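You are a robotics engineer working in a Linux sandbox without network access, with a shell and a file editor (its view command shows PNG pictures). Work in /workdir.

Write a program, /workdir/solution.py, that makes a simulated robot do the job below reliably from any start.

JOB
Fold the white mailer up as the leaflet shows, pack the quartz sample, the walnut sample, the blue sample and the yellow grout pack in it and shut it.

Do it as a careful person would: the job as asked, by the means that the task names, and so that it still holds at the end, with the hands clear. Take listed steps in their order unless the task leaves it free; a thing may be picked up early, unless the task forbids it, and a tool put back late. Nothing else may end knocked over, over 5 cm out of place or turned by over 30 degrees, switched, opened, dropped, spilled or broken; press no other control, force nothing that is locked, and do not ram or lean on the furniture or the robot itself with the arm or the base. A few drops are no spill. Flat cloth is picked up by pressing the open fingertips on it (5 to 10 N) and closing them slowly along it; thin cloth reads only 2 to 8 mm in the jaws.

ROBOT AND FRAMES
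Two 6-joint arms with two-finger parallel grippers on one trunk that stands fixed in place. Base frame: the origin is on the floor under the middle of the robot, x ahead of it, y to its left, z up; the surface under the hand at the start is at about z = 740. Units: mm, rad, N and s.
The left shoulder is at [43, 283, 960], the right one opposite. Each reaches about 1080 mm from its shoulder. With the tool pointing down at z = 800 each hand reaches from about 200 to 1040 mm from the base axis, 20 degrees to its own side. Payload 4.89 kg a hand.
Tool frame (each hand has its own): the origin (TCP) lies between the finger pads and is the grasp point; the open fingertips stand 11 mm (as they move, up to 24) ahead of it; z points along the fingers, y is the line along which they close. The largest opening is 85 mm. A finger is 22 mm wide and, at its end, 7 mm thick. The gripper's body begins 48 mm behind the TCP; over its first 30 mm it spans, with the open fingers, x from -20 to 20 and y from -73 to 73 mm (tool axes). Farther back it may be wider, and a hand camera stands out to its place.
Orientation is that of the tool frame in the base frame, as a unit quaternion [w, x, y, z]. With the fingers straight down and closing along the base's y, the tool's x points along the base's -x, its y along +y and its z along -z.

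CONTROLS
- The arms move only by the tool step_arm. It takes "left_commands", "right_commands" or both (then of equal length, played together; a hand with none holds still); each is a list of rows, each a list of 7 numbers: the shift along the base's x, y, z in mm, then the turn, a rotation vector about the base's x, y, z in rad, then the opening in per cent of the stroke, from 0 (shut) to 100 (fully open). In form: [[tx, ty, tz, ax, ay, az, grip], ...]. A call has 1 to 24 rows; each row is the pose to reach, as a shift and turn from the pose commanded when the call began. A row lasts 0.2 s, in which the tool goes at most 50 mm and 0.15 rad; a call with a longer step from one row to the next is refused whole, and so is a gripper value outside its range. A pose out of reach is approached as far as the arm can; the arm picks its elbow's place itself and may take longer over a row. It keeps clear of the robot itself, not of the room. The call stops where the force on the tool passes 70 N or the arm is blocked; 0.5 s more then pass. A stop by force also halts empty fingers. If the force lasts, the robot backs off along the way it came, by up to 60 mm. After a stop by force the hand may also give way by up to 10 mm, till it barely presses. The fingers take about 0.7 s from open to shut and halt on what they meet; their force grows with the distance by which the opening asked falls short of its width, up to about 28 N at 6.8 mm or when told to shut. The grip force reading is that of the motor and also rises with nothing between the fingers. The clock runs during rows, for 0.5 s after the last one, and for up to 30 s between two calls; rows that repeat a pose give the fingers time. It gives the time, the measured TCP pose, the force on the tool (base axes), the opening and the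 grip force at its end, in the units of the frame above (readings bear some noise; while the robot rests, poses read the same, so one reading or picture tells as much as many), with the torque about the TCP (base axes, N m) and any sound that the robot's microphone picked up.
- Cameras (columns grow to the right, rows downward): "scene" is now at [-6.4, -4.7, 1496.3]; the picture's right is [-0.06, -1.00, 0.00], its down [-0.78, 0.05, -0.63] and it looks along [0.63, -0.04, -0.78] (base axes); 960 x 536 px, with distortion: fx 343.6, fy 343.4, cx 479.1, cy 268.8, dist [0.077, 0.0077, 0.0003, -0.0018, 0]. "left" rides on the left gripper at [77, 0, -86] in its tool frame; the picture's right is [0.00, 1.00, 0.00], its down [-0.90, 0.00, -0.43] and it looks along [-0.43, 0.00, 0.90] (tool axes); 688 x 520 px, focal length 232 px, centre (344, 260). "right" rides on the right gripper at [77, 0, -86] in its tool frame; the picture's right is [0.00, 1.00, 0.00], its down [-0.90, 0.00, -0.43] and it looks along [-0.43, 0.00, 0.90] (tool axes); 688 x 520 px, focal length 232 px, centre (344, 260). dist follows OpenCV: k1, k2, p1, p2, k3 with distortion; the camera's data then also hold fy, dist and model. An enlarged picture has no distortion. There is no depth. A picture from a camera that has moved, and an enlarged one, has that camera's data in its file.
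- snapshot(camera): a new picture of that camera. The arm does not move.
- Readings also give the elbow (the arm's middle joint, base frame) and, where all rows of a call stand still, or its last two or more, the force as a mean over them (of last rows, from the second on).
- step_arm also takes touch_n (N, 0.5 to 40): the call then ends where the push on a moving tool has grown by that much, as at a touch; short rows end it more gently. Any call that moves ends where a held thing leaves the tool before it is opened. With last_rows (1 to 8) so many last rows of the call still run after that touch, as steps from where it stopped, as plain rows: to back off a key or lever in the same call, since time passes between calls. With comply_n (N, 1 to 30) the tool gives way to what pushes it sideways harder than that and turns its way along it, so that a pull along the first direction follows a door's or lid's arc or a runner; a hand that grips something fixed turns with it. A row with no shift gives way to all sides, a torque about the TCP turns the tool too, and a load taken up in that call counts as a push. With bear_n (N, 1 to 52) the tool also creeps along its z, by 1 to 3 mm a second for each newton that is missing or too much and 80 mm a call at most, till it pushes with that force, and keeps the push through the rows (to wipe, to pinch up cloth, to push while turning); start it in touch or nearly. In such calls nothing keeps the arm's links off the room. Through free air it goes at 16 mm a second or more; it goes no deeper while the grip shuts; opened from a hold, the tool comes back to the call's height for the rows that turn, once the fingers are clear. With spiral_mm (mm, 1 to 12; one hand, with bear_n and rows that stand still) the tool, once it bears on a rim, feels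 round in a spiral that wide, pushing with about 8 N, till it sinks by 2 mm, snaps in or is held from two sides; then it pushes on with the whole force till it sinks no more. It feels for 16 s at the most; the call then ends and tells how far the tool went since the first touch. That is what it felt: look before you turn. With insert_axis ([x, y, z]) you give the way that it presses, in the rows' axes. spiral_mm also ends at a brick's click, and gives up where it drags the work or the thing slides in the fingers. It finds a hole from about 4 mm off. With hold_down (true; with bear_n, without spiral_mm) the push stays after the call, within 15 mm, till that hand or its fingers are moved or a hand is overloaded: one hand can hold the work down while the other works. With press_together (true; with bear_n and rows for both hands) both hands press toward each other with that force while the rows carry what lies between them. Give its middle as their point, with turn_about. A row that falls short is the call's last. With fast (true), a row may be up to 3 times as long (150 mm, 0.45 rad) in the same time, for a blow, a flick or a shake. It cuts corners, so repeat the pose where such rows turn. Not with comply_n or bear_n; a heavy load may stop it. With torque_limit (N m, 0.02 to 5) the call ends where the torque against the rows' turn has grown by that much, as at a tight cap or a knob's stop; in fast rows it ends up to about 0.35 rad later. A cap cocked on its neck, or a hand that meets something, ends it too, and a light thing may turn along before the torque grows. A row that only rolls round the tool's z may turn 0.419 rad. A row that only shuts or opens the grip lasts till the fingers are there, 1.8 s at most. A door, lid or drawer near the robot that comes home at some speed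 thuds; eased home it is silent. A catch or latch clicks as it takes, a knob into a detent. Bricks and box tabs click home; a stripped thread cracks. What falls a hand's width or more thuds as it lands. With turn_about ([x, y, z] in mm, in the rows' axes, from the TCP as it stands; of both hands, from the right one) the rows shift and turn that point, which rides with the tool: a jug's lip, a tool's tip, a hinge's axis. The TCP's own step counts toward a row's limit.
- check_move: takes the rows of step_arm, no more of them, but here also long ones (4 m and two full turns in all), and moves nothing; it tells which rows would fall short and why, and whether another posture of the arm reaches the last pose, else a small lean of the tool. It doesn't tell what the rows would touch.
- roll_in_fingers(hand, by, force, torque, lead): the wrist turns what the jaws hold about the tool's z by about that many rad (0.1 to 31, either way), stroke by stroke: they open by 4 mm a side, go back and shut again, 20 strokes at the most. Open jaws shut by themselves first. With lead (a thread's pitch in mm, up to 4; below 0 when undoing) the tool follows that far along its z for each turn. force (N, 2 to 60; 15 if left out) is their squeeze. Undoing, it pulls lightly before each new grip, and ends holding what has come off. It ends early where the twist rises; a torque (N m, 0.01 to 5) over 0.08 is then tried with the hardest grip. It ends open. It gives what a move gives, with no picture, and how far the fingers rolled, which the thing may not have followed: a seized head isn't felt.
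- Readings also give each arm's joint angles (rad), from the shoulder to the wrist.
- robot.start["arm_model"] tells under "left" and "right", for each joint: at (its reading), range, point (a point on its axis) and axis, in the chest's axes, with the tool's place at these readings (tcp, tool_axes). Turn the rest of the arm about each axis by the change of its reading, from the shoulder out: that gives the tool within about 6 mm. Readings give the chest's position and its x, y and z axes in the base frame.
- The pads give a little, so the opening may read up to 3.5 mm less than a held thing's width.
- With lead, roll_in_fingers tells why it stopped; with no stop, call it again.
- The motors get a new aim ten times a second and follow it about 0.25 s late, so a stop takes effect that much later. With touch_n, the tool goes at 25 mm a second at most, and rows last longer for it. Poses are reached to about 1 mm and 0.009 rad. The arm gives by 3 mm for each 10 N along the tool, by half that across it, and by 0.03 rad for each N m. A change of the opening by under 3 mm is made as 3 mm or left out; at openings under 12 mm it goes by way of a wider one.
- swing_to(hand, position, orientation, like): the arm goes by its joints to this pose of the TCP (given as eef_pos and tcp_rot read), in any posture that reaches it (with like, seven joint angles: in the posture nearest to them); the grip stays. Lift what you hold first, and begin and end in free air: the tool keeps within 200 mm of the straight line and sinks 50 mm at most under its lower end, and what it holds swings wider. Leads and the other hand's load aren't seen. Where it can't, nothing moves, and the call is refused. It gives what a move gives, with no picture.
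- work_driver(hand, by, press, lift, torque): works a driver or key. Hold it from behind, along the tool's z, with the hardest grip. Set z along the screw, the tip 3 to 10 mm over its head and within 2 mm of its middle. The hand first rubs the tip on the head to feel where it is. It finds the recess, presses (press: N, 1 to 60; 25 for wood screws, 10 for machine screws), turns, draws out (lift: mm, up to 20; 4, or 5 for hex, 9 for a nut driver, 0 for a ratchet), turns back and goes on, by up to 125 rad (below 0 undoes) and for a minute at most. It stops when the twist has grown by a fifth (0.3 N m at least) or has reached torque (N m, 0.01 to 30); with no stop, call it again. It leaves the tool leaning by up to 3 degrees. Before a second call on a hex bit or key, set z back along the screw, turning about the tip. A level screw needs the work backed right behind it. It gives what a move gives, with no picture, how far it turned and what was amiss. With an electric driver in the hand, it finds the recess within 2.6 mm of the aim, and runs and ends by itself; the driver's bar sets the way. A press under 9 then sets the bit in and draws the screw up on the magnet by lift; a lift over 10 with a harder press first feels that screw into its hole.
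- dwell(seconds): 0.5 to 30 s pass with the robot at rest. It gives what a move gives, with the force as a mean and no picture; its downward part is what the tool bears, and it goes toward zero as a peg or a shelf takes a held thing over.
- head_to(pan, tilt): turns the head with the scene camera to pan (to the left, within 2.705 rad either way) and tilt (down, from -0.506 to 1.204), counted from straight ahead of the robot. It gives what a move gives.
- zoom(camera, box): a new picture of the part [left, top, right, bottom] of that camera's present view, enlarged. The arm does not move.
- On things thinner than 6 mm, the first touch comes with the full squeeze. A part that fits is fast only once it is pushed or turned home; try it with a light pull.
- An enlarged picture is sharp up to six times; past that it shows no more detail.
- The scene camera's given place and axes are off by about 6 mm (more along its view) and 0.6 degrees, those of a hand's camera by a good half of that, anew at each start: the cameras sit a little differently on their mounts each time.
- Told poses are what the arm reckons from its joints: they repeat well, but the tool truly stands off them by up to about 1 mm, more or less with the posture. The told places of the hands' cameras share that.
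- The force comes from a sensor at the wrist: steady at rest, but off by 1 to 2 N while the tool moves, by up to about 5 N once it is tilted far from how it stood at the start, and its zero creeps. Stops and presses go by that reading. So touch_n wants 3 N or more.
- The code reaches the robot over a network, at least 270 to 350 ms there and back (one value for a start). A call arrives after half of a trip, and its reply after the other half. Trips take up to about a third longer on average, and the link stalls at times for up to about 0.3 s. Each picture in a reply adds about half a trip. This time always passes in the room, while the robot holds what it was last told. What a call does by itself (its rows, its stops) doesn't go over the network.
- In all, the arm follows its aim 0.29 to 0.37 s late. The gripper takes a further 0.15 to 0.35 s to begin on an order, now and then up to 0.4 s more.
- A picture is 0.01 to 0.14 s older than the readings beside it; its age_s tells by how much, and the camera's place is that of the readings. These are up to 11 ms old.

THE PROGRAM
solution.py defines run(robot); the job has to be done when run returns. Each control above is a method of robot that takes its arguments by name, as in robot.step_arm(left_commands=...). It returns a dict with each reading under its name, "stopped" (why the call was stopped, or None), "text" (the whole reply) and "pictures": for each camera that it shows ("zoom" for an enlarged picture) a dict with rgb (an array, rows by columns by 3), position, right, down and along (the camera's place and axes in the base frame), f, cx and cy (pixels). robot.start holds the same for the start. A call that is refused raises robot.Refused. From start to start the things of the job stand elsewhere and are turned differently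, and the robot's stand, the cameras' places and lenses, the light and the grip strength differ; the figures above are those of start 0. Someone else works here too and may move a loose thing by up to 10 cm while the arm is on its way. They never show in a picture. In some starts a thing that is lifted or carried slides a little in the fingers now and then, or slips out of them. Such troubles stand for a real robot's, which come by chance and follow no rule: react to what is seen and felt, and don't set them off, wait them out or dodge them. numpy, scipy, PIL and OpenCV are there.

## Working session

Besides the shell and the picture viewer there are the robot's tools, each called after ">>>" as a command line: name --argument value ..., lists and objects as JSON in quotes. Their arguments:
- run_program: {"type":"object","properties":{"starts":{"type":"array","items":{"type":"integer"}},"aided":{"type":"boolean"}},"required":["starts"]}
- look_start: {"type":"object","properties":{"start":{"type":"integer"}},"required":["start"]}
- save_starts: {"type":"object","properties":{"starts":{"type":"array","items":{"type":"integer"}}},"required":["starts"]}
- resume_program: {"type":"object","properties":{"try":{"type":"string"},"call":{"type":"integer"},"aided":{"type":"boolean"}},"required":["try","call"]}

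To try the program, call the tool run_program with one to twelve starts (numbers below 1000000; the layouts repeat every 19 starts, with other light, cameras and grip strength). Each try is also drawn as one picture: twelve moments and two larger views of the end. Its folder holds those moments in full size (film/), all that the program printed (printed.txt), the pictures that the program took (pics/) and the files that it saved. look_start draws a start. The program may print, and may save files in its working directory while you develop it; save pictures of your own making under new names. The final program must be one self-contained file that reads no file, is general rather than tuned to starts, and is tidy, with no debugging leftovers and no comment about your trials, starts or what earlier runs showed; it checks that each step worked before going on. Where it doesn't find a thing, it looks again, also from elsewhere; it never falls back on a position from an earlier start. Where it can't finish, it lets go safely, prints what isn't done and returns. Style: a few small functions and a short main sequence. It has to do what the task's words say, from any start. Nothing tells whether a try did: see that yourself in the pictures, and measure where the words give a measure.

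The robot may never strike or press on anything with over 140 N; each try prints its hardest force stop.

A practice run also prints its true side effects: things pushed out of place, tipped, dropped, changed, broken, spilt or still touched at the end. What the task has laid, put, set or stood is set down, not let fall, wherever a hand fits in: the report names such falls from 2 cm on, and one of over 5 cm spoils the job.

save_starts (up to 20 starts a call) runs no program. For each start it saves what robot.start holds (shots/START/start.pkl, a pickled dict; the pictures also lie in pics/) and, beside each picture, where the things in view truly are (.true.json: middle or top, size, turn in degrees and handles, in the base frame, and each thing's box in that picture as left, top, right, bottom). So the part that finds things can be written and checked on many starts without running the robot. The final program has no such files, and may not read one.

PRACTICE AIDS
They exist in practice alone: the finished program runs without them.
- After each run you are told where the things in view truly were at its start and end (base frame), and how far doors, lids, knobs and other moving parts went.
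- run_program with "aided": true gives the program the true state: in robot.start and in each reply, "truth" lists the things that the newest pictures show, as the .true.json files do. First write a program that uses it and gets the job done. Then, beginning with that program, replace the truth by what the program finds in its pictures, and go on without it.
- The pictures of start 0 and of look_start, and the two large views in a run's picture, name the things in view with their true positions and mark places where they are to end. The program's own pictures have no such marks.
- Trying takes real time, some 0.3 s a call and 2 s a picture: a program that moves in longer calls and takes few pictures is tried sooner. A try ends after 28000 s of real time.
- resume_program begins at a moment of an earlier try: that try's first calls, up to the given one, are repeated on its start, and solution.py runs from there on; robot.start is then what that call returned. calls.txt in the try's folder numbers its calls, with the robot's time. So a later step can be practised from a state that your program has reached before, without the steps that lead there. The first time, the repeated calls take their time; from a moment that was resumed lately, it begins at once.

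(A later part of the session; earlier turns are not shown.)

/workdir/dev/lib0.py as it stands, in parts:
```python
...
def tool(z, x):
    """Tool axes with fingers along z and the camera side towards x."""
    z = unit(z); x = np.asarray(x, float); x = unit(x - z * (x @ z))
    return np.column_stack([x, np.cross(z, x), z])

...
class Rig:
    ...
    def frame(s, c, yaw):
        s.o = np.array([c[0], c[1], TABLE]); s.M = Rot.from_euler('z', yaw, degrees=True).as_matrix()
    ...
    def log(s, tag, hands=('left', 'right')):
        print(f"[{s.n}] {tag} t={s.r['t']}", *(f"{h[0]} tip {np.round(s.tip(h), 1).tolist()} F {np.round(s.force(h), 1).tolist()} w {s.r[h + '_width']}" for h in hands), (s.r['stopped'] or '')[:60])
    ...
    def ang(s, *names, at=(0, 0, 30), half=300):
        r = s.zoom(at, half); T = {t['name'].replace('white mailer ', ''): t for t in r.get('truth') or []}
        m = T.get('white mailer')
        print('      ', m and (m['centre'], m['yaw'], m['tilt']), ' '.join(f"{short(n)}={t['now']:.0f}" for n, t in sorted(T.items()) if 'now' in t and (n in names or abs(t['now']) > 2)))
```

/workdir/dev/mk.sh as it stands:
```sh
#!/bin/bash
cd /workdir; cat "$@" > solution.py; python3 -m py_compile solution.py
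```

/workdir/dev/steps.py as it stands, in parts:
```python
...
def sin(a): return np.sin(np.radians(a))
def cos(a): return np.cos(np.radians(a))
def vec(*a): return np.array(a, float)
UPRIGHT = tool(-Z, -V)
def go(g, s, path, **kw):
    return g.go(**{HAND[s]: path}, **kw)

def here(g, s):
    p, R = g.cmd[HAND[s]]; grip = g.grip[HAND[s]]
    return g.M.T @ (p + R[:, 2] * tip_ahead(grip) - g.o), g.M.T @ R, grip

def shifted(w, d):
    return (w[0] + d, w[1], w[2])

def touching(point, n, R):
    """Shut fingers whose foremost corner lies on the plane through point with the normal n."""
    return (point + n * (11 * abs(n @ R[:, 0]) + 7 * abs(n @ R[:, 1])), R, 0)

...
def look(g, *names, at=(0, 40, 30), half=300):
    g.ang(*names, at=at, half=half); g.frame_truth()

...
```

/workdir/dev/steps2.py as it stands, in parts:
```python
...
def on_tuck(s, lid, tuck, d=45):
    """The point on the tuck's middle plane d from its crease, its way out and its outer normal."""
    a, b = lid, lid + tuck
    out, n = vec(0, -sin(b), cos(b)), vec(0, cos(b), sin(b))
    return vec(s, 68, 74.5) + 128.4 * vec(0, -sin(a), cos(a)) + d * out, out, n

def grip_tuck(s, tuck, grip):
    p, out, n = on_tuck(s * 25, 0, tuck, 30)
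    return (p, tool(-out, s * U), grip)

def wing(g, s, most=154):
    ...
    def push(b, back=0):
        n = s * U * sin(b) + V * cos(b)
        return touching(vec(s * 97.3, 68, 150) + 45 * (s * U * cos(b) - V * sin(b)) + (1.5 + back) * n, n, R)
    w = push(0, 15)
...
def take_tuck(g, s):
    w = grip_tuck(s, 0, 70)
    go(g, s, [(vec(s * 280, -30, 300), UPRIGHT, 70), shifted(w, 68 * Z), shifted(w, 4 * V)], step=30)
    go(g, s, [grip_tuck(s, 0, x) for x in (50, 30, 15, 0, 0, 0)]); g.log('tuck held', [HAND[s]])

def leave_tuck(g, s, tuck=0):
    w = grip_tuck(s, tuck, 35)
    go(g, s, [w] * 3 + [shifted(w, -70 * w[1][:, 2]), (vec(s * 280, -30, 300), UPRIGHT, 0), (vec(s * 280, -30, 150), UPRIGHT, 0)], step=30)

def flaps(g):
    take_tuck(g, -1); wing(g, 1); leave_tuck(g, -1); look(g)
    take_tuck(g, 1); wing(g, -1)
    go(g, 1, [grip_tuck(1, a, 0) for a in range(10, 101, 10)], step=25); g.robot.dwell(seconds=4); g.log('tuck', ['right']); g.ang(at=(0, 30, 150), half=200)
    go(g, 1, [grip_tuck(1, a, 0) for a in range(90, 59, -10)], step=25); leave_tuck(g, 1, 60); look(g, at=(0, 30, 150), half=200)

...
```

>>> resume_program --try "032_start18" --call 172 --aided true

```text
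start 18: the program ran to its end; ended at 640 s after 80 calls; force stops 0; side effects: none; picture: runs/033_start18/film.png
truly, at the start (base frame, mm): white mailer middle [591.0, 89.0, 741.0], turned -84.0 degrees; quartz sample middle [485.0, 438.0, 750.0], turned -131.0 degrees; white mailer inside top [595.0, 90.0, 743.0], turned -84.0 degrees; walnut sample middle [628.0, 419.0, 749.0], turned -26.0 degrees; blue sample middle [503.0, -355.0, 749.0], turned -10.0 degrees; yellow grout pack middle [637.0, -313.0, 749.0], turned -66.0 degrees; white mailer right inner wall middle [615.0, -133.0, 741.0], turned to 0.0 degrees (shut 90.0, open 0.0); white mailer right wall top middle [611.0, -94.0, 741.0], turned to 0.0 degrees (shut 90.0, open 0.0); white mailer left inner wall middle [567.0, 312.0, 741.0], turned to 0.0 degrees (shut 90.0, open 0.0); white mailer left back ear middle [678.0, 235.0, 741.0], turned to 0.0 degrees (shut 90.0, open 0.0); white mailer left wall top middle [571.0, 273.0, 741.0], turned to 0.0 degrees (shut 90.0, open 0.0); white mailer right outer wall middle [606.0, -55.0, 741.0], turned to -0.0 degrees (shut 90.0, open 0.0); white mailer left lid wing middle [782.0, 235.0, 741.0], turned to 0.0 degrees (shut 90.0, open 0.0); white mailer left outer wall middle [575.0, 234.0, 741.0], turned to -0.0 degrees (shut 90.0, open 0.0); white mailer right back ear middle [707.0, -34.0, 741.0], turned to 0.0 degrees (shut 90.0, open 0.0); white mailer right front ear middle [504.0, -56.0, 741.0], turned to -0.0 degrees (shut 90.0, open 0.0)
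truly, at the end (base frame, mm): white mailer middle [592.0, 3.0, 741.0], turned -90.0 degrees; quartz sample middle [592.0, 38.0, 753.0], turned -180.0 degrees; white mailer inside top [596.0, 3.0, 743.0], turned -90.0 degrees; walnut sample middle [593.0, 39.0, 772.0], turned 0.0 degrees; blue sample middle [593.0, -29.0, 752.0], turned 0.0 degrees; yellow grout pack middle [592.0, -29.0, 770.0], turned 0.0 degrees; white mailer left lid wing middle [627.0, 101.0, 879.0], turned to 89.3 degrees (shut 90.0, open 0.0); white mailer right lid wing middle [627.0, -94.0, 879.0], turned to 89.3 degrees (shut 90.0, open 0.0); white mailer left wall top middle [592.0, 108.0, 815.0], turned to 88.9 degrees (shut 90.0, open 0.0); white mailer right wall top middle [592.0, -102.0, 814.0], turned to 91.7 degrees (shut 90.0, open 0.0); white mailer left front ear middle [555.0, 108.0, 777.0], turned to 89.6 degrees (shut 90.0, open 0.0); white mailer left outer wall middle [592.0, 112.0, 778.0], turned to 89.6 degrees (shut 90.0, open 0.0); white mailer right outer wall middle [592.0, -105.0, 778.0], turned to 89.6 degrees (shut 90.0, open 0.0); white mailer left inner wall middle [592.0, 105.0, 779.0], turned to 90.5 degrees (shut 90.0, open 0.0); white mailer right inner wall middle [592.0, -98.0, 778.0], turned to 87.7 degrees (shut 90.0, open 0.0); white mailer right back ear middle [628.0, -102.0, 776.0], turned to 89.6 degrees (shut 90.0, open 0.0)
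truly, parts that move: white mailer right inner wall turns from 90 (shut) to 0 (open) degrees: 0 at the start, 0 to 108.2 on the way, 87.7 at the end; white mailer right wall top turns from 90 (shut) to 0 (open) degrees: 0 at the start, 0 to 99.4 on the way, 91.7 at the end; white mailer left inner wall turns from 90 (shut) to 0 (open) degrees: 0 at the start, 0 to 99.4 on the way, 90.5 at the end; white mailer left back ear turns from 90 (shut) to 0 (open) degrees: 0 at the start, 0 to 0 on the way, 0 at the end; white mailer left wall top turns from 90 (shut) to 0 (open) degrees: 0 at the start, 0 to 89.2 on the way, 88.9 at the end; white mailer right outer wall turns from 90 (shut) to 0 (open) degrees: -0 at the start, -0 to 90.3 on the way, 89.6 at the end; white mailer left lid wing turns from 90 (shut) to 0 (open) degrees: 0 at the start, -0.1 to 153 on the way, 89.3 at the end; white mailer left outer wall turns from 90 (shut) to 0 (open) degrees: -0 at the start, -0 to 90 on the way, 89.6 at the end
nged by as much as was asked; the commanded pose now lies on the row's line, as far along as the tool got
[37] down t=522.4 r tip [31.4, 5.3, 9.1] F [0.2, -0.1, 0.4] w 50.0 stopped in row 6 (right hand): the force on the tool changed
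       ([571.0, 3.0, 741.0], -90.0, 0) Lfe=90 Linner=90 Louter=90 Ltop=89 Rfe=90 Rinner=88 Router=90 Rtop=92
       {'centre': [575.0, -29.0, 752.0], 'yaw': 0.0, 'tilt': 0}
[45] lifted yellow grout pack t=537.7 r tip [317.1, 66.0, 15.2] F [0.4, -0.6, -1.3] w 43.9 
[ 0.4 -0.3 -0.1] 22.7
   STOP 48 stopped in row 6 (right hand): the force on the tool changed by as much as was asked; the commanded pose now lies on the row's line, as far along as the tool got
[48] down t=548.4 r tip [32.5, 4.5, 24.9] F [-0.0, -0.3, 1.3] w 43.9 stopped in row 6 (right hand): the force on the tool changed
       ([571.0, 3.0, 741.0], -90.0, 0) Lfe=90 Linner=90 Louter=90 Ltop=89 Rfe=90 Rinner=88 Router=90 Rtop=92
       {'centre': [575.0, -30.0, 770.0], 'yaw': 0.0, 'tilt': 0}
CALL 51
[53] tuck held t=562.8 l tip [-24.7, 68.4, 232.8] F [-0.2, -1.2, 0.0] w 2.9 
[55] wing t=571.7 l tip [-25.5, 68.6, 232.6] F [-2.8, -0.1, 0.2] w 3.2 r tip [63.2, 36.1, 150.1] F [3.5, -0.7, -0.4] w 0.0 
       ([570.0, 4.0, 742.0], -90.0, 0) back=90 front=90 Rbe=90 Rfe=90 Rinner=88 Rwing=153 Router=90 Rtop=92
       ([571.0, 3.0, 742.0], -90.0, 0) back=90 Ltop=89 Rbe=90 Rfe=90 Rinner=88 Rwing=89 Router=90 Rtop=92
       ([571.0, 3.0, 741.0], -90.0, 0) Lfe=90 Linner=90 Louter=90 Ltop=89 Rfe=90 Rinner=88 Rwing=89 Router=90 Rtop=92
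[62] tuck held t=597.9 r tip [24.5, 68.5, 232.7] F [-0.1, 0.1, -0.5] w 3.2 
[64] wing t=606.7 l tip [-62.9, 36.2, 149.9] F [-3.4, -3.0, 0.4] w 0.0 r tip [25.2, 68.4, 232.7] F [2.4, 0.2, -0.4] w 3.2 
       ([570.0, 2.0, 742.0], -90.0, 0) back=90 front=90 Lfe=90 Linner=90 Lwing=153 Louter=90 Ltop=89 Rwing=89 Rtop=92
       ([570.0, 2.0, 742.0], -90.0, 0) back=90 Lfe=90 Linner=90 Lwing=89 Louter=90 Ltop=89 Rbe=90 Rwing=89 Rtop=92
   STOP 68 stopped in row 20 (right hand): the arm was blocked (forearm on something outside); the commanded pose is now the measured one
[68] tuck t=623.3 r tip [25.8, 37.0, 201.2] F [3.3, 2.3, 1.1] w 2.9 stopped in row 20 (right hand): the arm was blocked (forearm
       ([594.0, 2.0, 742.0], -90.0, 1) back=91 front=90 Lwing=89 Ltop=89 lid=8 Rfe=90 Rinner=88 Rwing=89 Router=90 Rtop=92 tuck flap=87
       ([592.0, 3.0, 741.0], -90.0, 0) Lfe=90 Linner=90 Lwing=89 Louter=90 Ltop=89 Rfe=90 Rinner=88 Rwing=89 Router=90 Rtop=92
```

```bash
cd /workdir; grep -v "^       (\|STOP" runs/033_start18/printed.txt | cut -c1-150 | head -20; grep -n "" runs/033_start18/calls.txt | tail -22 | cut -d: -f2 | tr '\n' ';'
```

```text
[4] hold t=442.3 r tip [0.4, -2.4, 3.1] F [3.9, -2.4, 20.3] w 43.6 
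[5] slid t=447.5 r tip [-9.0, 156.0, 3.0] F [2.1, -8.3, 18.5] w 43.9 
[12] lifted quartz sample t=463.1 l tip [-436.8, -85.8, 16.4] F [0.1, -0.7, -2.3] w 50.0 
[ 0.4 -0.9  0.5] 33.5
[15] down t=473.6 l tip [-31.7, 4.3, 8.8] F [-0.0, -0.6, -2.0] w 50.0 stopped in row 6 (left hand): the force on the tool changed 
       {'centre': [575.0, 34.0, 753.0], 'yaw': 180.0, 'tilt': 0}
[23] lifted walnut sample t=488.2 l tip [-416.8, 58.2, 15.3] F [-0.0, -0.5, -0.9] w 50.0 
[ 0.2 -1.   0.6] 29.8
[26] down t=498.4 l tip [-32.1, 5.6, 28.8] F [0.3, -0.0, 1.1] w 50.0 stopped in row 6 (left hand): the force on the tool changed 
       {'centre': [576.0, 34.0, 772.0], 'yaw': 0.0, 'tilt': 0}
[34] lifted blue sample t=512.4 r tip [356.7, -67.1, 15.5] F [0.4, -0.1, -0.6] w 50.0 
[ 0.2 -0.1  0.3] 30.0
[37] down t=522.4 r tip [31.4, 5.3, 9.1] F [0.2, -0.1, 0.4] w 50.0 stopped in row 6 (right hand): the force on the tool changed
       {'centre': [575.0, -29.0, 752.0], 'yaw': 0.0, 'tilt': 0}
[45] lifted yellow grout pack t=537.7 r tip [317.1, 66.0, 15.2] F [0.4, -0.6, -1.3] w 43.9 
[ 0.4 -0.3 -0.1] 22.7
[48] down t=548.4 r tip [32.5, 4.5, 24.9] F [-0.0, -0.3, 1.3] w 43.9 stopped in row 6 (right hand): the force on the tool changed
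       {'centre': [575.0, -30.0, 770.0], 'yaw': 0.0, 'tilt': 0}
CALL 51
[53] tuck held t=562.8 l tip [-24.7, 68.4, 232.8] F [-0.2, -1.2, 0.0] w 2.9 
231 571.7 s step_arm;232 576.6 s dwell;233 577.0 s zoom;234 582.6 s step_arm;235 583.0 s zoom;236 589.4 s step_arm;237 589.8 s zoom;238 595.0 s step_arm;239 597.9 s step_arm;240 601.5 s step_arm;241 606.7 s step_arm;242 611.6 s dwell;243 611.9 s zoom;244 617.6 s step_arm;245 618.0 s zoom;246 623.3 s step_arm;247 628.2 s dwell;248 628.5 s zoom;249 631.2 s step_arm;250 637.7 s step_arm;251 639.0 s step_arm;252 639.4 s zoom;
```

View /workdir/runs/033_start18/film.png

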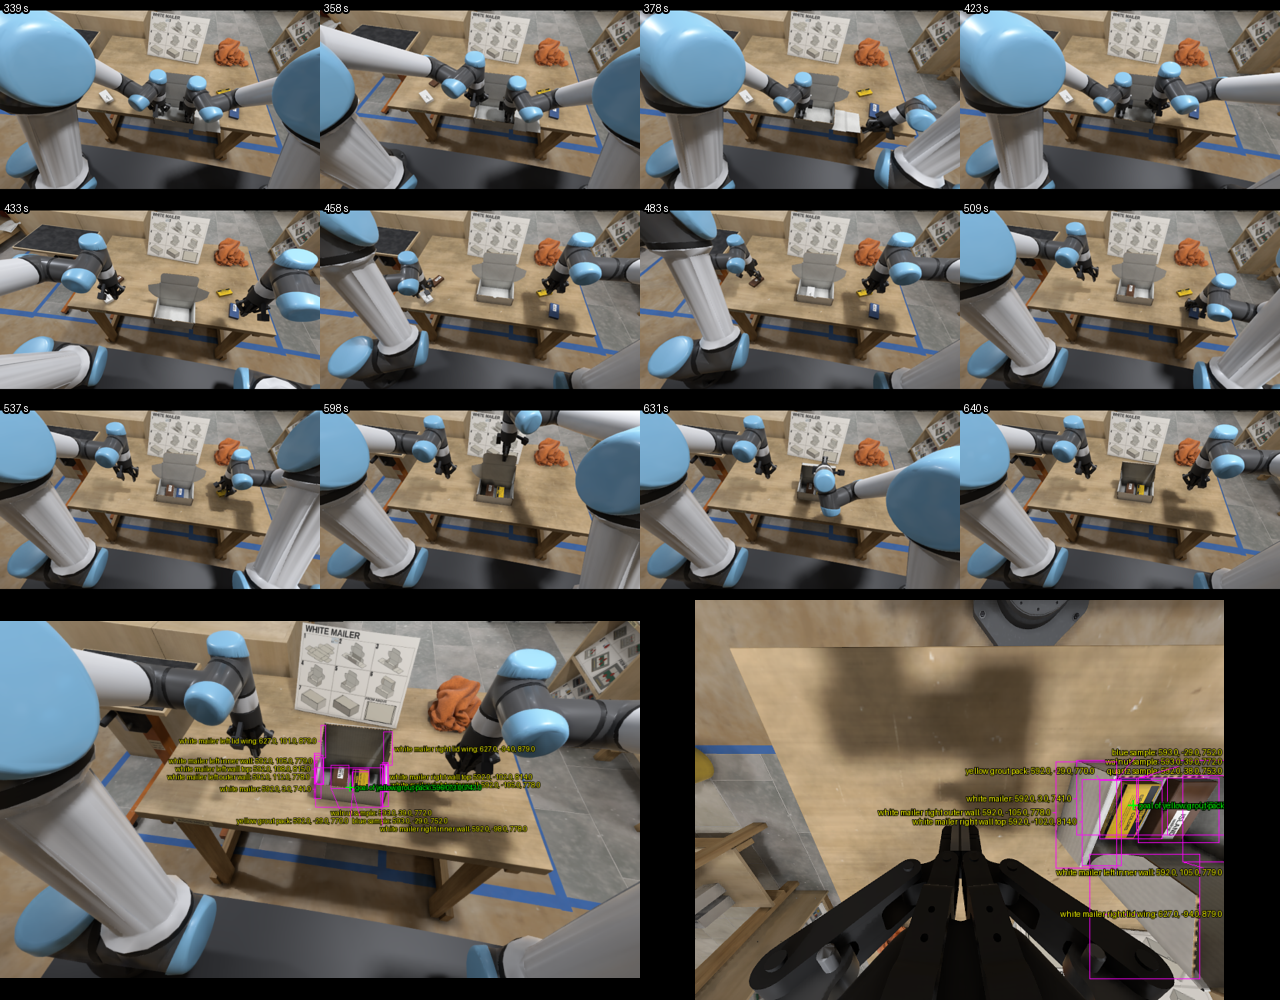

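```bash
cd /workdir
python3 - <<'EOF'
s=open('dev/steps2.py').read()
s=s.replace("vec(s, 68, 74.5)","vec(s, 66.5, 74.5)").replace("vec(s * 97.3, 68, 150)","vec(s * 97.3, 66.5, 150)")
a=s.index("def flaps(")
s=s[:a]+'''def wings(g):
    take_tuck(g, -1); wing(g, 1); leave_tuck(g, -1); look(g)
    take_tuck(g, 1); wing(g, -1)

def shut_lid(g, s=1):
    R = tool((s * .5, -.5, -.707), -V); w = touching(vec(-s * 5, 68.5, 45), V, R)
    go(g, -s, [(vec(-s * 280, -30, 150), R, 0), (vec(-s * 220, 130, 100), R, 0), shifted(w, 30 * V), w]); g.log('stop')
    go(g, s, [grip_tuck(s, a, 0) for a in range(12, 73, 12)], step=25); g.robot.dwell(seconds=3); g.log('tuck'); g.ang('lid', at=(0, 30, 150), half=200)
    go(g, s, [grip_tuck(s, a, 0) for a in (60, 50, 42)], step=25)
    w = grip_tuck(s, 42, 35)
    go(g, s, [w] * 3 + [shifted(w, -60 * w[1][:, 2])], step=30); g.ang('lid', at=(0, 30, 150), half=200)
    def push(lid, tuck, back=0):
        lean = np.interp(lid + tuck, (42, 170), (-30, 22)); R = tool((0, sin(lean), -cos(lean)), -V)
        p, out, n = on_tuck(-s * 5, lid, tuck, 38 + 11 * cos(max(0, lid + tuck - 90 - lean)))
        return touching(p + (1.5 + back) * n, n, R)
    w = push(0, 40, 15)
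    go(g, s, [(vec(0, 0, 300), UPRIGHT, 0), shifted(w, 40 * Z), w])
    for seq in (((0, 40), (1, 55), (3, 70), (6, 85)), ((12, 93), (20, 98), (30, 103)), ((40, 107), (50, 110), (56, 110)), ((62, 109), (67, 107))):
        go(g, s, [push(*a) for a in seq], step=10); g.log('lid'); g.ang('lid', at=(0, 0, 100), half=200)
    w = push(67, 107, 25); go(g, s, [w], step=8); g.ang('lid', at=(0, 0, 100), half=200)
    go(g, s, [(w[0] + 80 * Z, UPRIGHT, 0), (vec(0, -35, 165), UPRIGHT, 0)])
    go(g, s, [(vec(0, -35, 100), UPRIGHT, 0)], step=10); go(g, s, [(vec(0, -40, 73), UPRIGHT, 0)], step=4); print(g.r.get('heard')); g.robot.dwell(seconds=4); g.log('press'); g.ang('lid', at=(0, 0, 100), half=200)
    go(g, s, [(vec(0, -40, 110), UPRIGHT, 0)], step=6); go(g, s, [(vec(s * 280, -30, 150), UPRIGHT, 0)])
    go(g, -s, [shifted(here(g, -s), vec(0, 30, 0)), (vec(-s * 280, 130, 150), R, 0)]); look(g, 'lid', at=(0, 0, 100), half=200)
'''
open('dev/steps2.py','w').write(s)
s=open('dev/lib0.py').read()
s=s.replace("(n in names or abs(t['now']) > 2)","(n in names or abs(t['now']) > 2 and (abs(t['now'] - 90) > 3 or 'wing' in n or 'tuck' in n))")
open('dev/lib0.py','w').write(s)
EOF
cat > dev/e10.py <<'EOF'

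def run(robot):
    g = Rig(robot); g.frame((570, 2), -90); g.edge = 395; g.grip['right'] = 0
    shut_lid(g)
EOF
dev/mk.sh dev/lib0.py dev/steps.py dev/steps2.py dev/e10.py
```

```text
(no output)
```

>>> resume_program --try "033_start18" --call 244 --aided true

```text
start 18: the program ran to its end; ended at 677 s after 28 calls; force stops 0; side effects: none; picture: runs/034_start18/film.png
truly, at the start (base frame, mm): white mailer middle [591.0, 89.0, 741.0], turned -84.0 degrees; quartz sample middle [485.0, 438.0, 750.0], turned -131.0 degrees; white mailer inside top [595.0, 90.0, 743.0], turned -84.0 degrees; walnut sample middle [628.0, 419.0, 749.0], turned -26.0 degrees; blue sample middle [503.0, -355.0, 749.0], turned -10.0 degrees; yellow grout pack middle [637.0, -313.0, 749.0], turned -66.0 degrees; white mailer right inner wall middle [615.0, -133.0, 741.0], turned to 0.0 degrees (shut 90.0, open 0.0); white mailer right wall top middle [611.0, -94.0, 741.0], turned to 0.0 degrees (shut 90.0, open 0.0); white mailer left inner wall middle [567.0, 312.0, 741.0], turned to 0.0 degrees (shut 90.0, open 0.0); white mailer left back ear middle [678.0, 235.0, 741.0], turned to 0.0 degrees (shut 90.0, open 0.0); white mailer left wall top middle [571.0, 273.0, 741.0], turned to 0.0 degrees (shut 90.0, open 0.0); white mailer right outer wall middle [606.0, -55.0, 741.0], turned to -0.0 degrees (shut 90.0, open 0.0); white mailer left lid wing middle [782.0, 235.0, 741.0], turned to 0.0 degrees (shut 90.0, open 0.0); white mailer left outer wall middle [575.0, 234.0, 741.0], turned to -0.0 degrees (shut 90.0, open 0.0); white mailer right back ear middle [707.0, -34.0, 741.0], turned to 0.0 degrees (shut 90.0, open 0.0); white mailer right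 front ear middle [504.0, -56.0, 741.0], turned to -0.0 degrees (shut 90.0, open 0.0)
truly, at the end (base frame, mm): white mailer middle [571.0, 2.0, 741.0], turned -88.0 degrees; white mailer right wall top middle [574.0, -103.0, 814.0], turned to 91.7 degrees (shut 90.0, open 0.0); white mailer right outer wall middle [574.0, -106.0, 778.0], turned to 89.6 degrees (shut 90.0, open 0.0); white mailer right front ear middle [537.0, -104.0, 777.0], turned to 89.6 degrees (shut 90.0, open 0.0); white mailer right lid wing middle [575.0, -95.0, 785.0], turned to 89.3 degrees (shut 90.0, open 0.0); white mailer right inner wall middle [574.0, -99.0, 778.0], turned to 87.8 degrees (shut 90.0, open 0.0); white mailer left wall top middle [568.0, 107.0, 815.0], turned to 88.9 degrees (shut 90.0, open 0.0); white mailer left outer wall middle [568.0, 111.0, 778.0], turned to 89.6 degrees (shut 90.0, open 0.0); white mailer left lid wing middle [569.0, 100.0, 785.0], turned to 89.3 degrees (shut 90.0, open 0.0); white mailer left inner wall middle [568.0, 104.0, 779.0], turned to 90.5 degrees (shut 90.0, open 0.0); white mailer left front ear middle [532.0, 106.0, 777.0], turned to 89.6 degrees (shut 90.0, open 0.0); white mailer lid middle [572.0, 2.0, 813.0], turned to 91.1 degrees (shut 90.0, open 0.0); white mailer tuck flap middle [507.0, 0.0, 777.0], turned to 88.6 degrees (shut 90.0, open 0.0); white mailer front wall middle [504.0, 0.0, 778.0], turned to 89.5 degrees (shut 90.0, open 0.0); white mailer back wall middle [637.0, 4.0, 778.0], turned to 90.7 degrees (shut 90.0, open 0.0); mailer leaflet middle [1027.0, 49.0, 873.0], turned -98.0 degrees
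truly, parts that move: white mailer right inner wall turns from 90 (shut) to 0 (open) degrees: 0 at the start, 0 to 87.8 on the way, 87.8 at the end; white mailer right wall top turns from 90 (shut) to 0 (open) degrees: 0 at the start, 0 to 91.9 on the way, 91.7 at the end; white mailer left inner wall turns from 90 (shut) to 0 (open) degrees: 0 at the start, 0 to 90.5 on the way, 90.5 at the end; white mailer left back ear turns from 90 (shut) to 0 (open) degrees: 0 at the start, 0 to 0 on the way, 0 at the end; white mailer left wall top turns from 90 (shut) to 0 (open) degrees: 0 at the start, 0 to 89.2 on the way, 88.9 at the end; white mailer right outer wall turns from 90 (shut) to 0 (open) degrees: -0 at the start, -0 to 89.6 on the way, 89.6 at the end; white mailer left lid wing turns from 90 (shut) to 0 (open) degrees: 0 at the start, -0.1 to 153 on the way, 89.3 at the end; white mailer left outer wall turns from 90 (shut) to 0 (open) degrees: -0 at the start, -0 to 89.6 on the way, 89.6 at the end
[2] stop t=622.8 l tip [-4.9, 78.7, 44.7] F [-2.0, 5.8, -1.5] w 0.0 r tip [23.7, 66.9, 232.2] F [-0.5, -5.8, -0.6] w 3.2 
[3] tuck t=626.3 l tip [-5.0, 78.1, 45.4] F [-2.2, 4.7, 0.3] w 0.0 r tip [24.4, 36.2, 213.5] F [1.2, -3.0, 5.1] w 3.2 
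       ([561.0, 1.0, 741.0], -88.0, 0) Lwing=89 lid=-2 Rwing=89 tuck flap=74
       ([560.0, 0.0, 741.0], -87.0, 0) Lwing=89 lid=-1 Rwing=89 tuck flap=41
[9] lid t=644.5 l tip [-5.0, 77.6, 45.0] F [-1.6, -0.2, 1.2] w 0.0 r tip [-5.3, 3.9, 207.8] F [-0.2, -1.1, 6.5] w 0.0 
       ([560.0, 0.0, 741.0], -87.0, 0) Lwing=89 lid=10 Rwing=89 tuck flap=69
[11] lid t=647.7 l tip [-5.1, 77.8, 45.0] F [-1.7, 0.5, 0.9] w 0.0 r tip [-5.3, -39.1, 162.6] F [0.1, -3.9, 6.9] w 0.0 
       ([572.0, 2.0, 741.0], -88.0, 0) Lwing=89 lid=39 Rwing=89 tuck flap=95
[13] lid t=651.0 l tip [-5.2, 79.1, 45.4] F [-1.9, 4.1, 0.8] w 0.0 r tip [-5.3, -63.9, 107.7] F [0.8, -6.3, 5.1] w 0.0 
       ([572.0, 2.0, 741.0], -88.0, 0) Lwing=89 lid=66 Rwing=89 tuck flap=104
[15] lid t=653.4 l tip [-5.2, 79.1, 45.4] F [-1.7, 3.7, 0.9] w 0.0 r tip [-5.1, -69.9, 83.8] F [-0.4, -3.8, 2.9] w 0.0 
       ([572.0, 2.0, 741.0], -88.0, 0) Lwing=89 lid=77 Rwing=89 tuck flap=99
       ([572.0, 2.0, 741.0], -88.0, 0) Lwing=89 lid=76 Rwing=89 tuck flap=100
None
[21] press t=663.4 l tip [-5.0, 77.9, 45.0] F [-1.7, -0.1, 0.9] w 0.0 r tip [0.0, -40.2, 73.4] F [-0.0, -0.3, 1.9] w 0.0 
       ([571.0, 2.0, 741.0], -88.0, 0) Lwing=89 lid=91 Rwing=89 tuck flap=89
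       ([571.0, 2.0, 741.0], -88.0, 0) Lwing=89 lid=91 Rwing=89
```

```bash
cd /workdir
ls runs/028_start18/pics/*.png | xargs -n1 basename | tr '\n' ' '; echo; ls runs/033_start18/pics/*.png | xargs -n1 basename | tr '\n' ' '; ls runs/034_start18/pics/*.png | xargs -n1 basename | tr '\n' ' '; cat runs/033_start18/pics/$(ls runs/033_start18/pics | grep zoom.json | head -1)
```

```text
000_left.png 000_right.png 000_scene.png 006_zoom.png 017_zoom.png 020_zoom.png 028_zoom.png 044_zoom.png 050_zoom.png 053_zoom.png 058_zoom.png 061_zoom.png 064_zoom.png 071_zoom.png 073_zoom.png 080_zoom.png 082_zoom.png 084_zoom.png 089_zoom.png 096_zoom.png 098_zoom.png 104_zoom.png 106_zoom.png 115_zoom.png 123_zoom.png 127_zoom.png 129_zoom.png 131_zoom.png 134_zoom.png 136_zoom.png 139_zoom.png 141_zoom.png 
217_scene.png 223_zoom.png 224_zoom.png 236_zoom.png 237_zoom.png 249_zoom.png 250_zoom.png 262_zoom.png 263_zoom.png 275_zoom.png 282_zoom.png 284_zoom.png 286_zoom.png 293_zoom.png 295_zoom.png 298_zoom.png 303_zoom.png 297_scene.png 301_zoom.png 304_zoom.png 307_zoom.png 309_zoom.png 312_zoom.png 314_zoom.png 316_zoom.png 321_zoom.png 325_zoom.png {"position": [-10.4, 11.7, 1492.1], "right": [0.1529, -0.9882, 0.0], "down": [-0.8003, -0.1238, -0.5867], "along": [0.5798, 0.0897, -0.8098], "f": 1509.3, "cx": 316.0, "cy": 371.3, "age_s": 0.102}
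```

```bash
cd /workdir && ls dev && cat dev/mk.sh && cat dev/lib0.py
```

```text
e1.py
e10.py
e2.py
e3.py
e4.py
e5.py
e6.py
e7.py
e8.py
e9.py
geom.py
lib0.py
mk.sh
mont.py
rect.py
steps.py
steps2.py
steps_old.py
survey.py
#!/bin/bash
cd /workdir; cat "$@" > solution.py; python3 -m py_compile solution.py
import time
import numpy as np
import cv2
from scipy.spatial.transform import Rotation as Rot

TABLE = 740.0
def unit(v):
    v = np.asarray(v, float)
    return v / np.linalg.norm(v)

def tool(z, x):
    """Tool axes with fingers along z and the camera side towards x."""
    z = unit(z); x = np.asarray(x, float); x = unit(x - z * (x @ z))
    return np.column_stack([x, np.cross(z, x), z])

def tip_ahead(grip):
    return float(np.sqrt(57.5 ** 2 - (0.425 * grip - 5.5) ** 2) - 33)

def short(n):
    return n.replace('left ', 'L').replace('right ', 'R').replace(' wall', '').replace('wall ', '').replace('ront ear', 'e').replace('ack ear', 'e').replace('lid wing', 'wing')

class Rig:
    def __init__(s, robot):
        s.robot = robot; s.r = robot.start; s.cmd = {}; s.grip = {}; s.truth = {}
        for h in ('left', 'right'):
            s.cmd[h] = s.pose(h); s.grip[h] = float(np.clip(s.r[h + '_width'] / 85 * 100, 0, 100))
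        s.o = np.zeros(3); s.M = np.eye(3); s.n = 0
        s.unsynced = {h for h in s.cmd if np.linalg.norm(s.r[h + '_ft_force']) > 5}
        s.note(s.r)
        s.scene = (s.r['pictures'] if 'scene' in s.r['pictures'] else s.snap()['pictures'])['scene']
    def note(s, r):
        for t in r.get('truth') or []: s.truth[t['name'].replace('white mailer ', '')] = t
    def pose(s, h):
        w, x, y, z = s.r[h + '_tcp_rot']
        return np.array(s.r[h + '_eef_pos'], float), Rot.from_quat([x, y, z, w]).as_matrix()
    def frame(s, c, yaw):
        s.o = np.array([c[0], c[1], TABLE]); s.M = Rot.from_euler('z', yaw, degrees=True).as_matrix()
    def frame_truth(s):
        t = s.truth['white mailer']; s.frame(t['centre'], t['yaw'])
    def tip(s, h):
        p, R = s.pose(h)
        return s.M.T @ (p + R[:, 2] * tip_ahead(s.r[h + '_width'] / .85) - s.o)
    def force(s, h):
        return s.M.T @ np.array(s.r[h + '_ft_force'])
    def W(s, tip, R, grip):
        R = s.M @ R
        return s.o + s.M @ np.asarray(tip, float) - R[:, 2] * tip_ahead(grip), R, grip
    def go(s, left=None, right=None, step=40, turn=0.14, **kw):
        """left/right: lists of (tip, R, grip) in the mailer frame, equal length"""
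        paths = {h: [s.W(*w) for w in p] for h, p in (('left', left), ('right', right)) if p}
        rows = {h: [] for h in paths}
        last = {h: (*s.cmd[h], s.grip[h]) for h in paths}
        for i in range(max(map(len, paths.values()))):
            nxt = {h: p[min(i, len(p) - 1)] for h, p in paths.items()}
            rv = {h: Rot.from_matrix(nxt[h][1] @ last[h][1].T).as_rotvec() for h in paths}
            n = max(1, *(int(np.ceil(max(np.linalg.norm(nxt[h][0] - last[h][0]) / step, np.linalg.norm(rv[h]) / turn) - 1e-6)) for h in paths))
            for h in paths:
                for k in range(1, n + 1):
                    f = k / n
                    rows[h].append((last[h][0] + f * (nxt[h][0] - last[h][0]), Rot.from_rotvec(f * rv[h]).as_matrix() @ last[h][1], last[h][2] + f * (nxt[h][2] - last[h][2])))
            last = nxt
        N = len(next(iter(rows.values())))
        a = 0; retries = 0
        while a < N:
            args = {h + '_commands': [[*(p - s.cmd[h][0]), *Rot.from_matrix(R @ s.cmd[h][1].T).as_rotvec(), g] for p, R, g in rows[h][a:a + 24]] for h in rows}
            args = {k: np.array(v).tolist() for k, v in args.items()}
            s.r = s.robot.step_arm(**args, **kw); s.note(s.r); s.n += 1
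            for h in rows:
                p, R, s.grip[h] = rows[h][min(a + 24, N) - 1]
                s.cmd[h] = s.pose(h) if s.r['stopped'] or 'bear_n' in kw or 'comply_n' in kw else (p, R)
                if np.linalg.norm(s.force(h)) < 4 and np.linalg.norm(s.cmd[h][0] - s.pose(h)[0]) > 3:
                    print('   SHORT', h, np.round(s.pose(h)[0] - s.cmd[h][0], 1))
                    if h in s.unsynced and a + 24 >= N: s.cmd[h] = s.pose(h); s.unsynced.discard(h)
            if s.r['stopped']:
                print('   STOP', s.n, s.r['stopped'][:300])
                h = next(iter(rows))
                for other in set(s.cmd) - set(rows):
                    rows[other] = [(s.cmd[other][0] - (0, 0, 7 * (other in s.unsynced)), s.cmd[other][1], s.grip[other])] * N; s.cmd[other] = s.pose(other); s.unsynced.discard(other)
                if kw or retries > 1 or 'force' in s.r['stopped'] or 'block' in s.r['stopped']: break
                retries += 1
                a += int(np.argmin([np.linalg.norm(p - s.cmd[h][0]) + 100 * np.linalg.norm(R - s.cmd[h][1]) for p, R, _ in rows[h][a:a + 24]]))
            else:
                a += 24
        return s.r['stopped']
    def log(s, tag, hands=('left', 'right')):
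        print(f"[{s.n}] {tag} t={s.r['t']}", *(f"{h[0]} tip {np.round(s.tip(h), 1).tolist()} F {np.round(s.force(h), 1).tolist()} w {s.r[h + '_width']}" for h in hands), (s.r['stopped'] or '')[:60])
    def snap(s, cam='scene'):
        r = s.robot.snapshot(camera=cam); s.n += 1; s.note(r); return r
    def zoom(s, at=(0, 0, 30), half=300, cam='scene'):
        p = s.scene
        X = s.o + s.M @ np.array(at, float) - p['position']; z = X @ p['along']
        x = p['cx'] + p['f'] * (X @ p['right']) / z; y = p['cy'] + p['f'] * (X @ p['down']) / z; w = half * p['f'] / z
        r = s.robot.zoom(camera='scene', box=[int(x - w), int(y - w * .56), int(x + w), int(y + w * .56)]); s.n += 1; s.note(r); return r
    def angles(s, r=None):
        T = {t['name'].replace('white mailer ', ''): t for t in (r or s.r).get('truth') or []}
        m = T.get('white mailer')
        print('    ', m and (m['centre'], m['yaw'], m['tilt']), {n: t['now'] for n, t in sorted(T.items()) if 'now' in t})
    def ang(s, *names, at=(0, 0, 30), half=300):
        r = s.zoom(at, half); T = {t['name'].replace('white mailer ', ''): t for t in r.get('truth') or []}
        m = T.get('white mailer')
        print('      ', m and (m['centre'], m['yaw'], m['tilt']), ' '.join(f"{short(n)}={t['now']:.0f}" for n, t in sorted(T.items()) if 'now' in t and (n in names or abs(t['now']) > 2 and (abs(t['now'] - 90) > 3 or 'wing' in n or 'tuck' in n))))
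```

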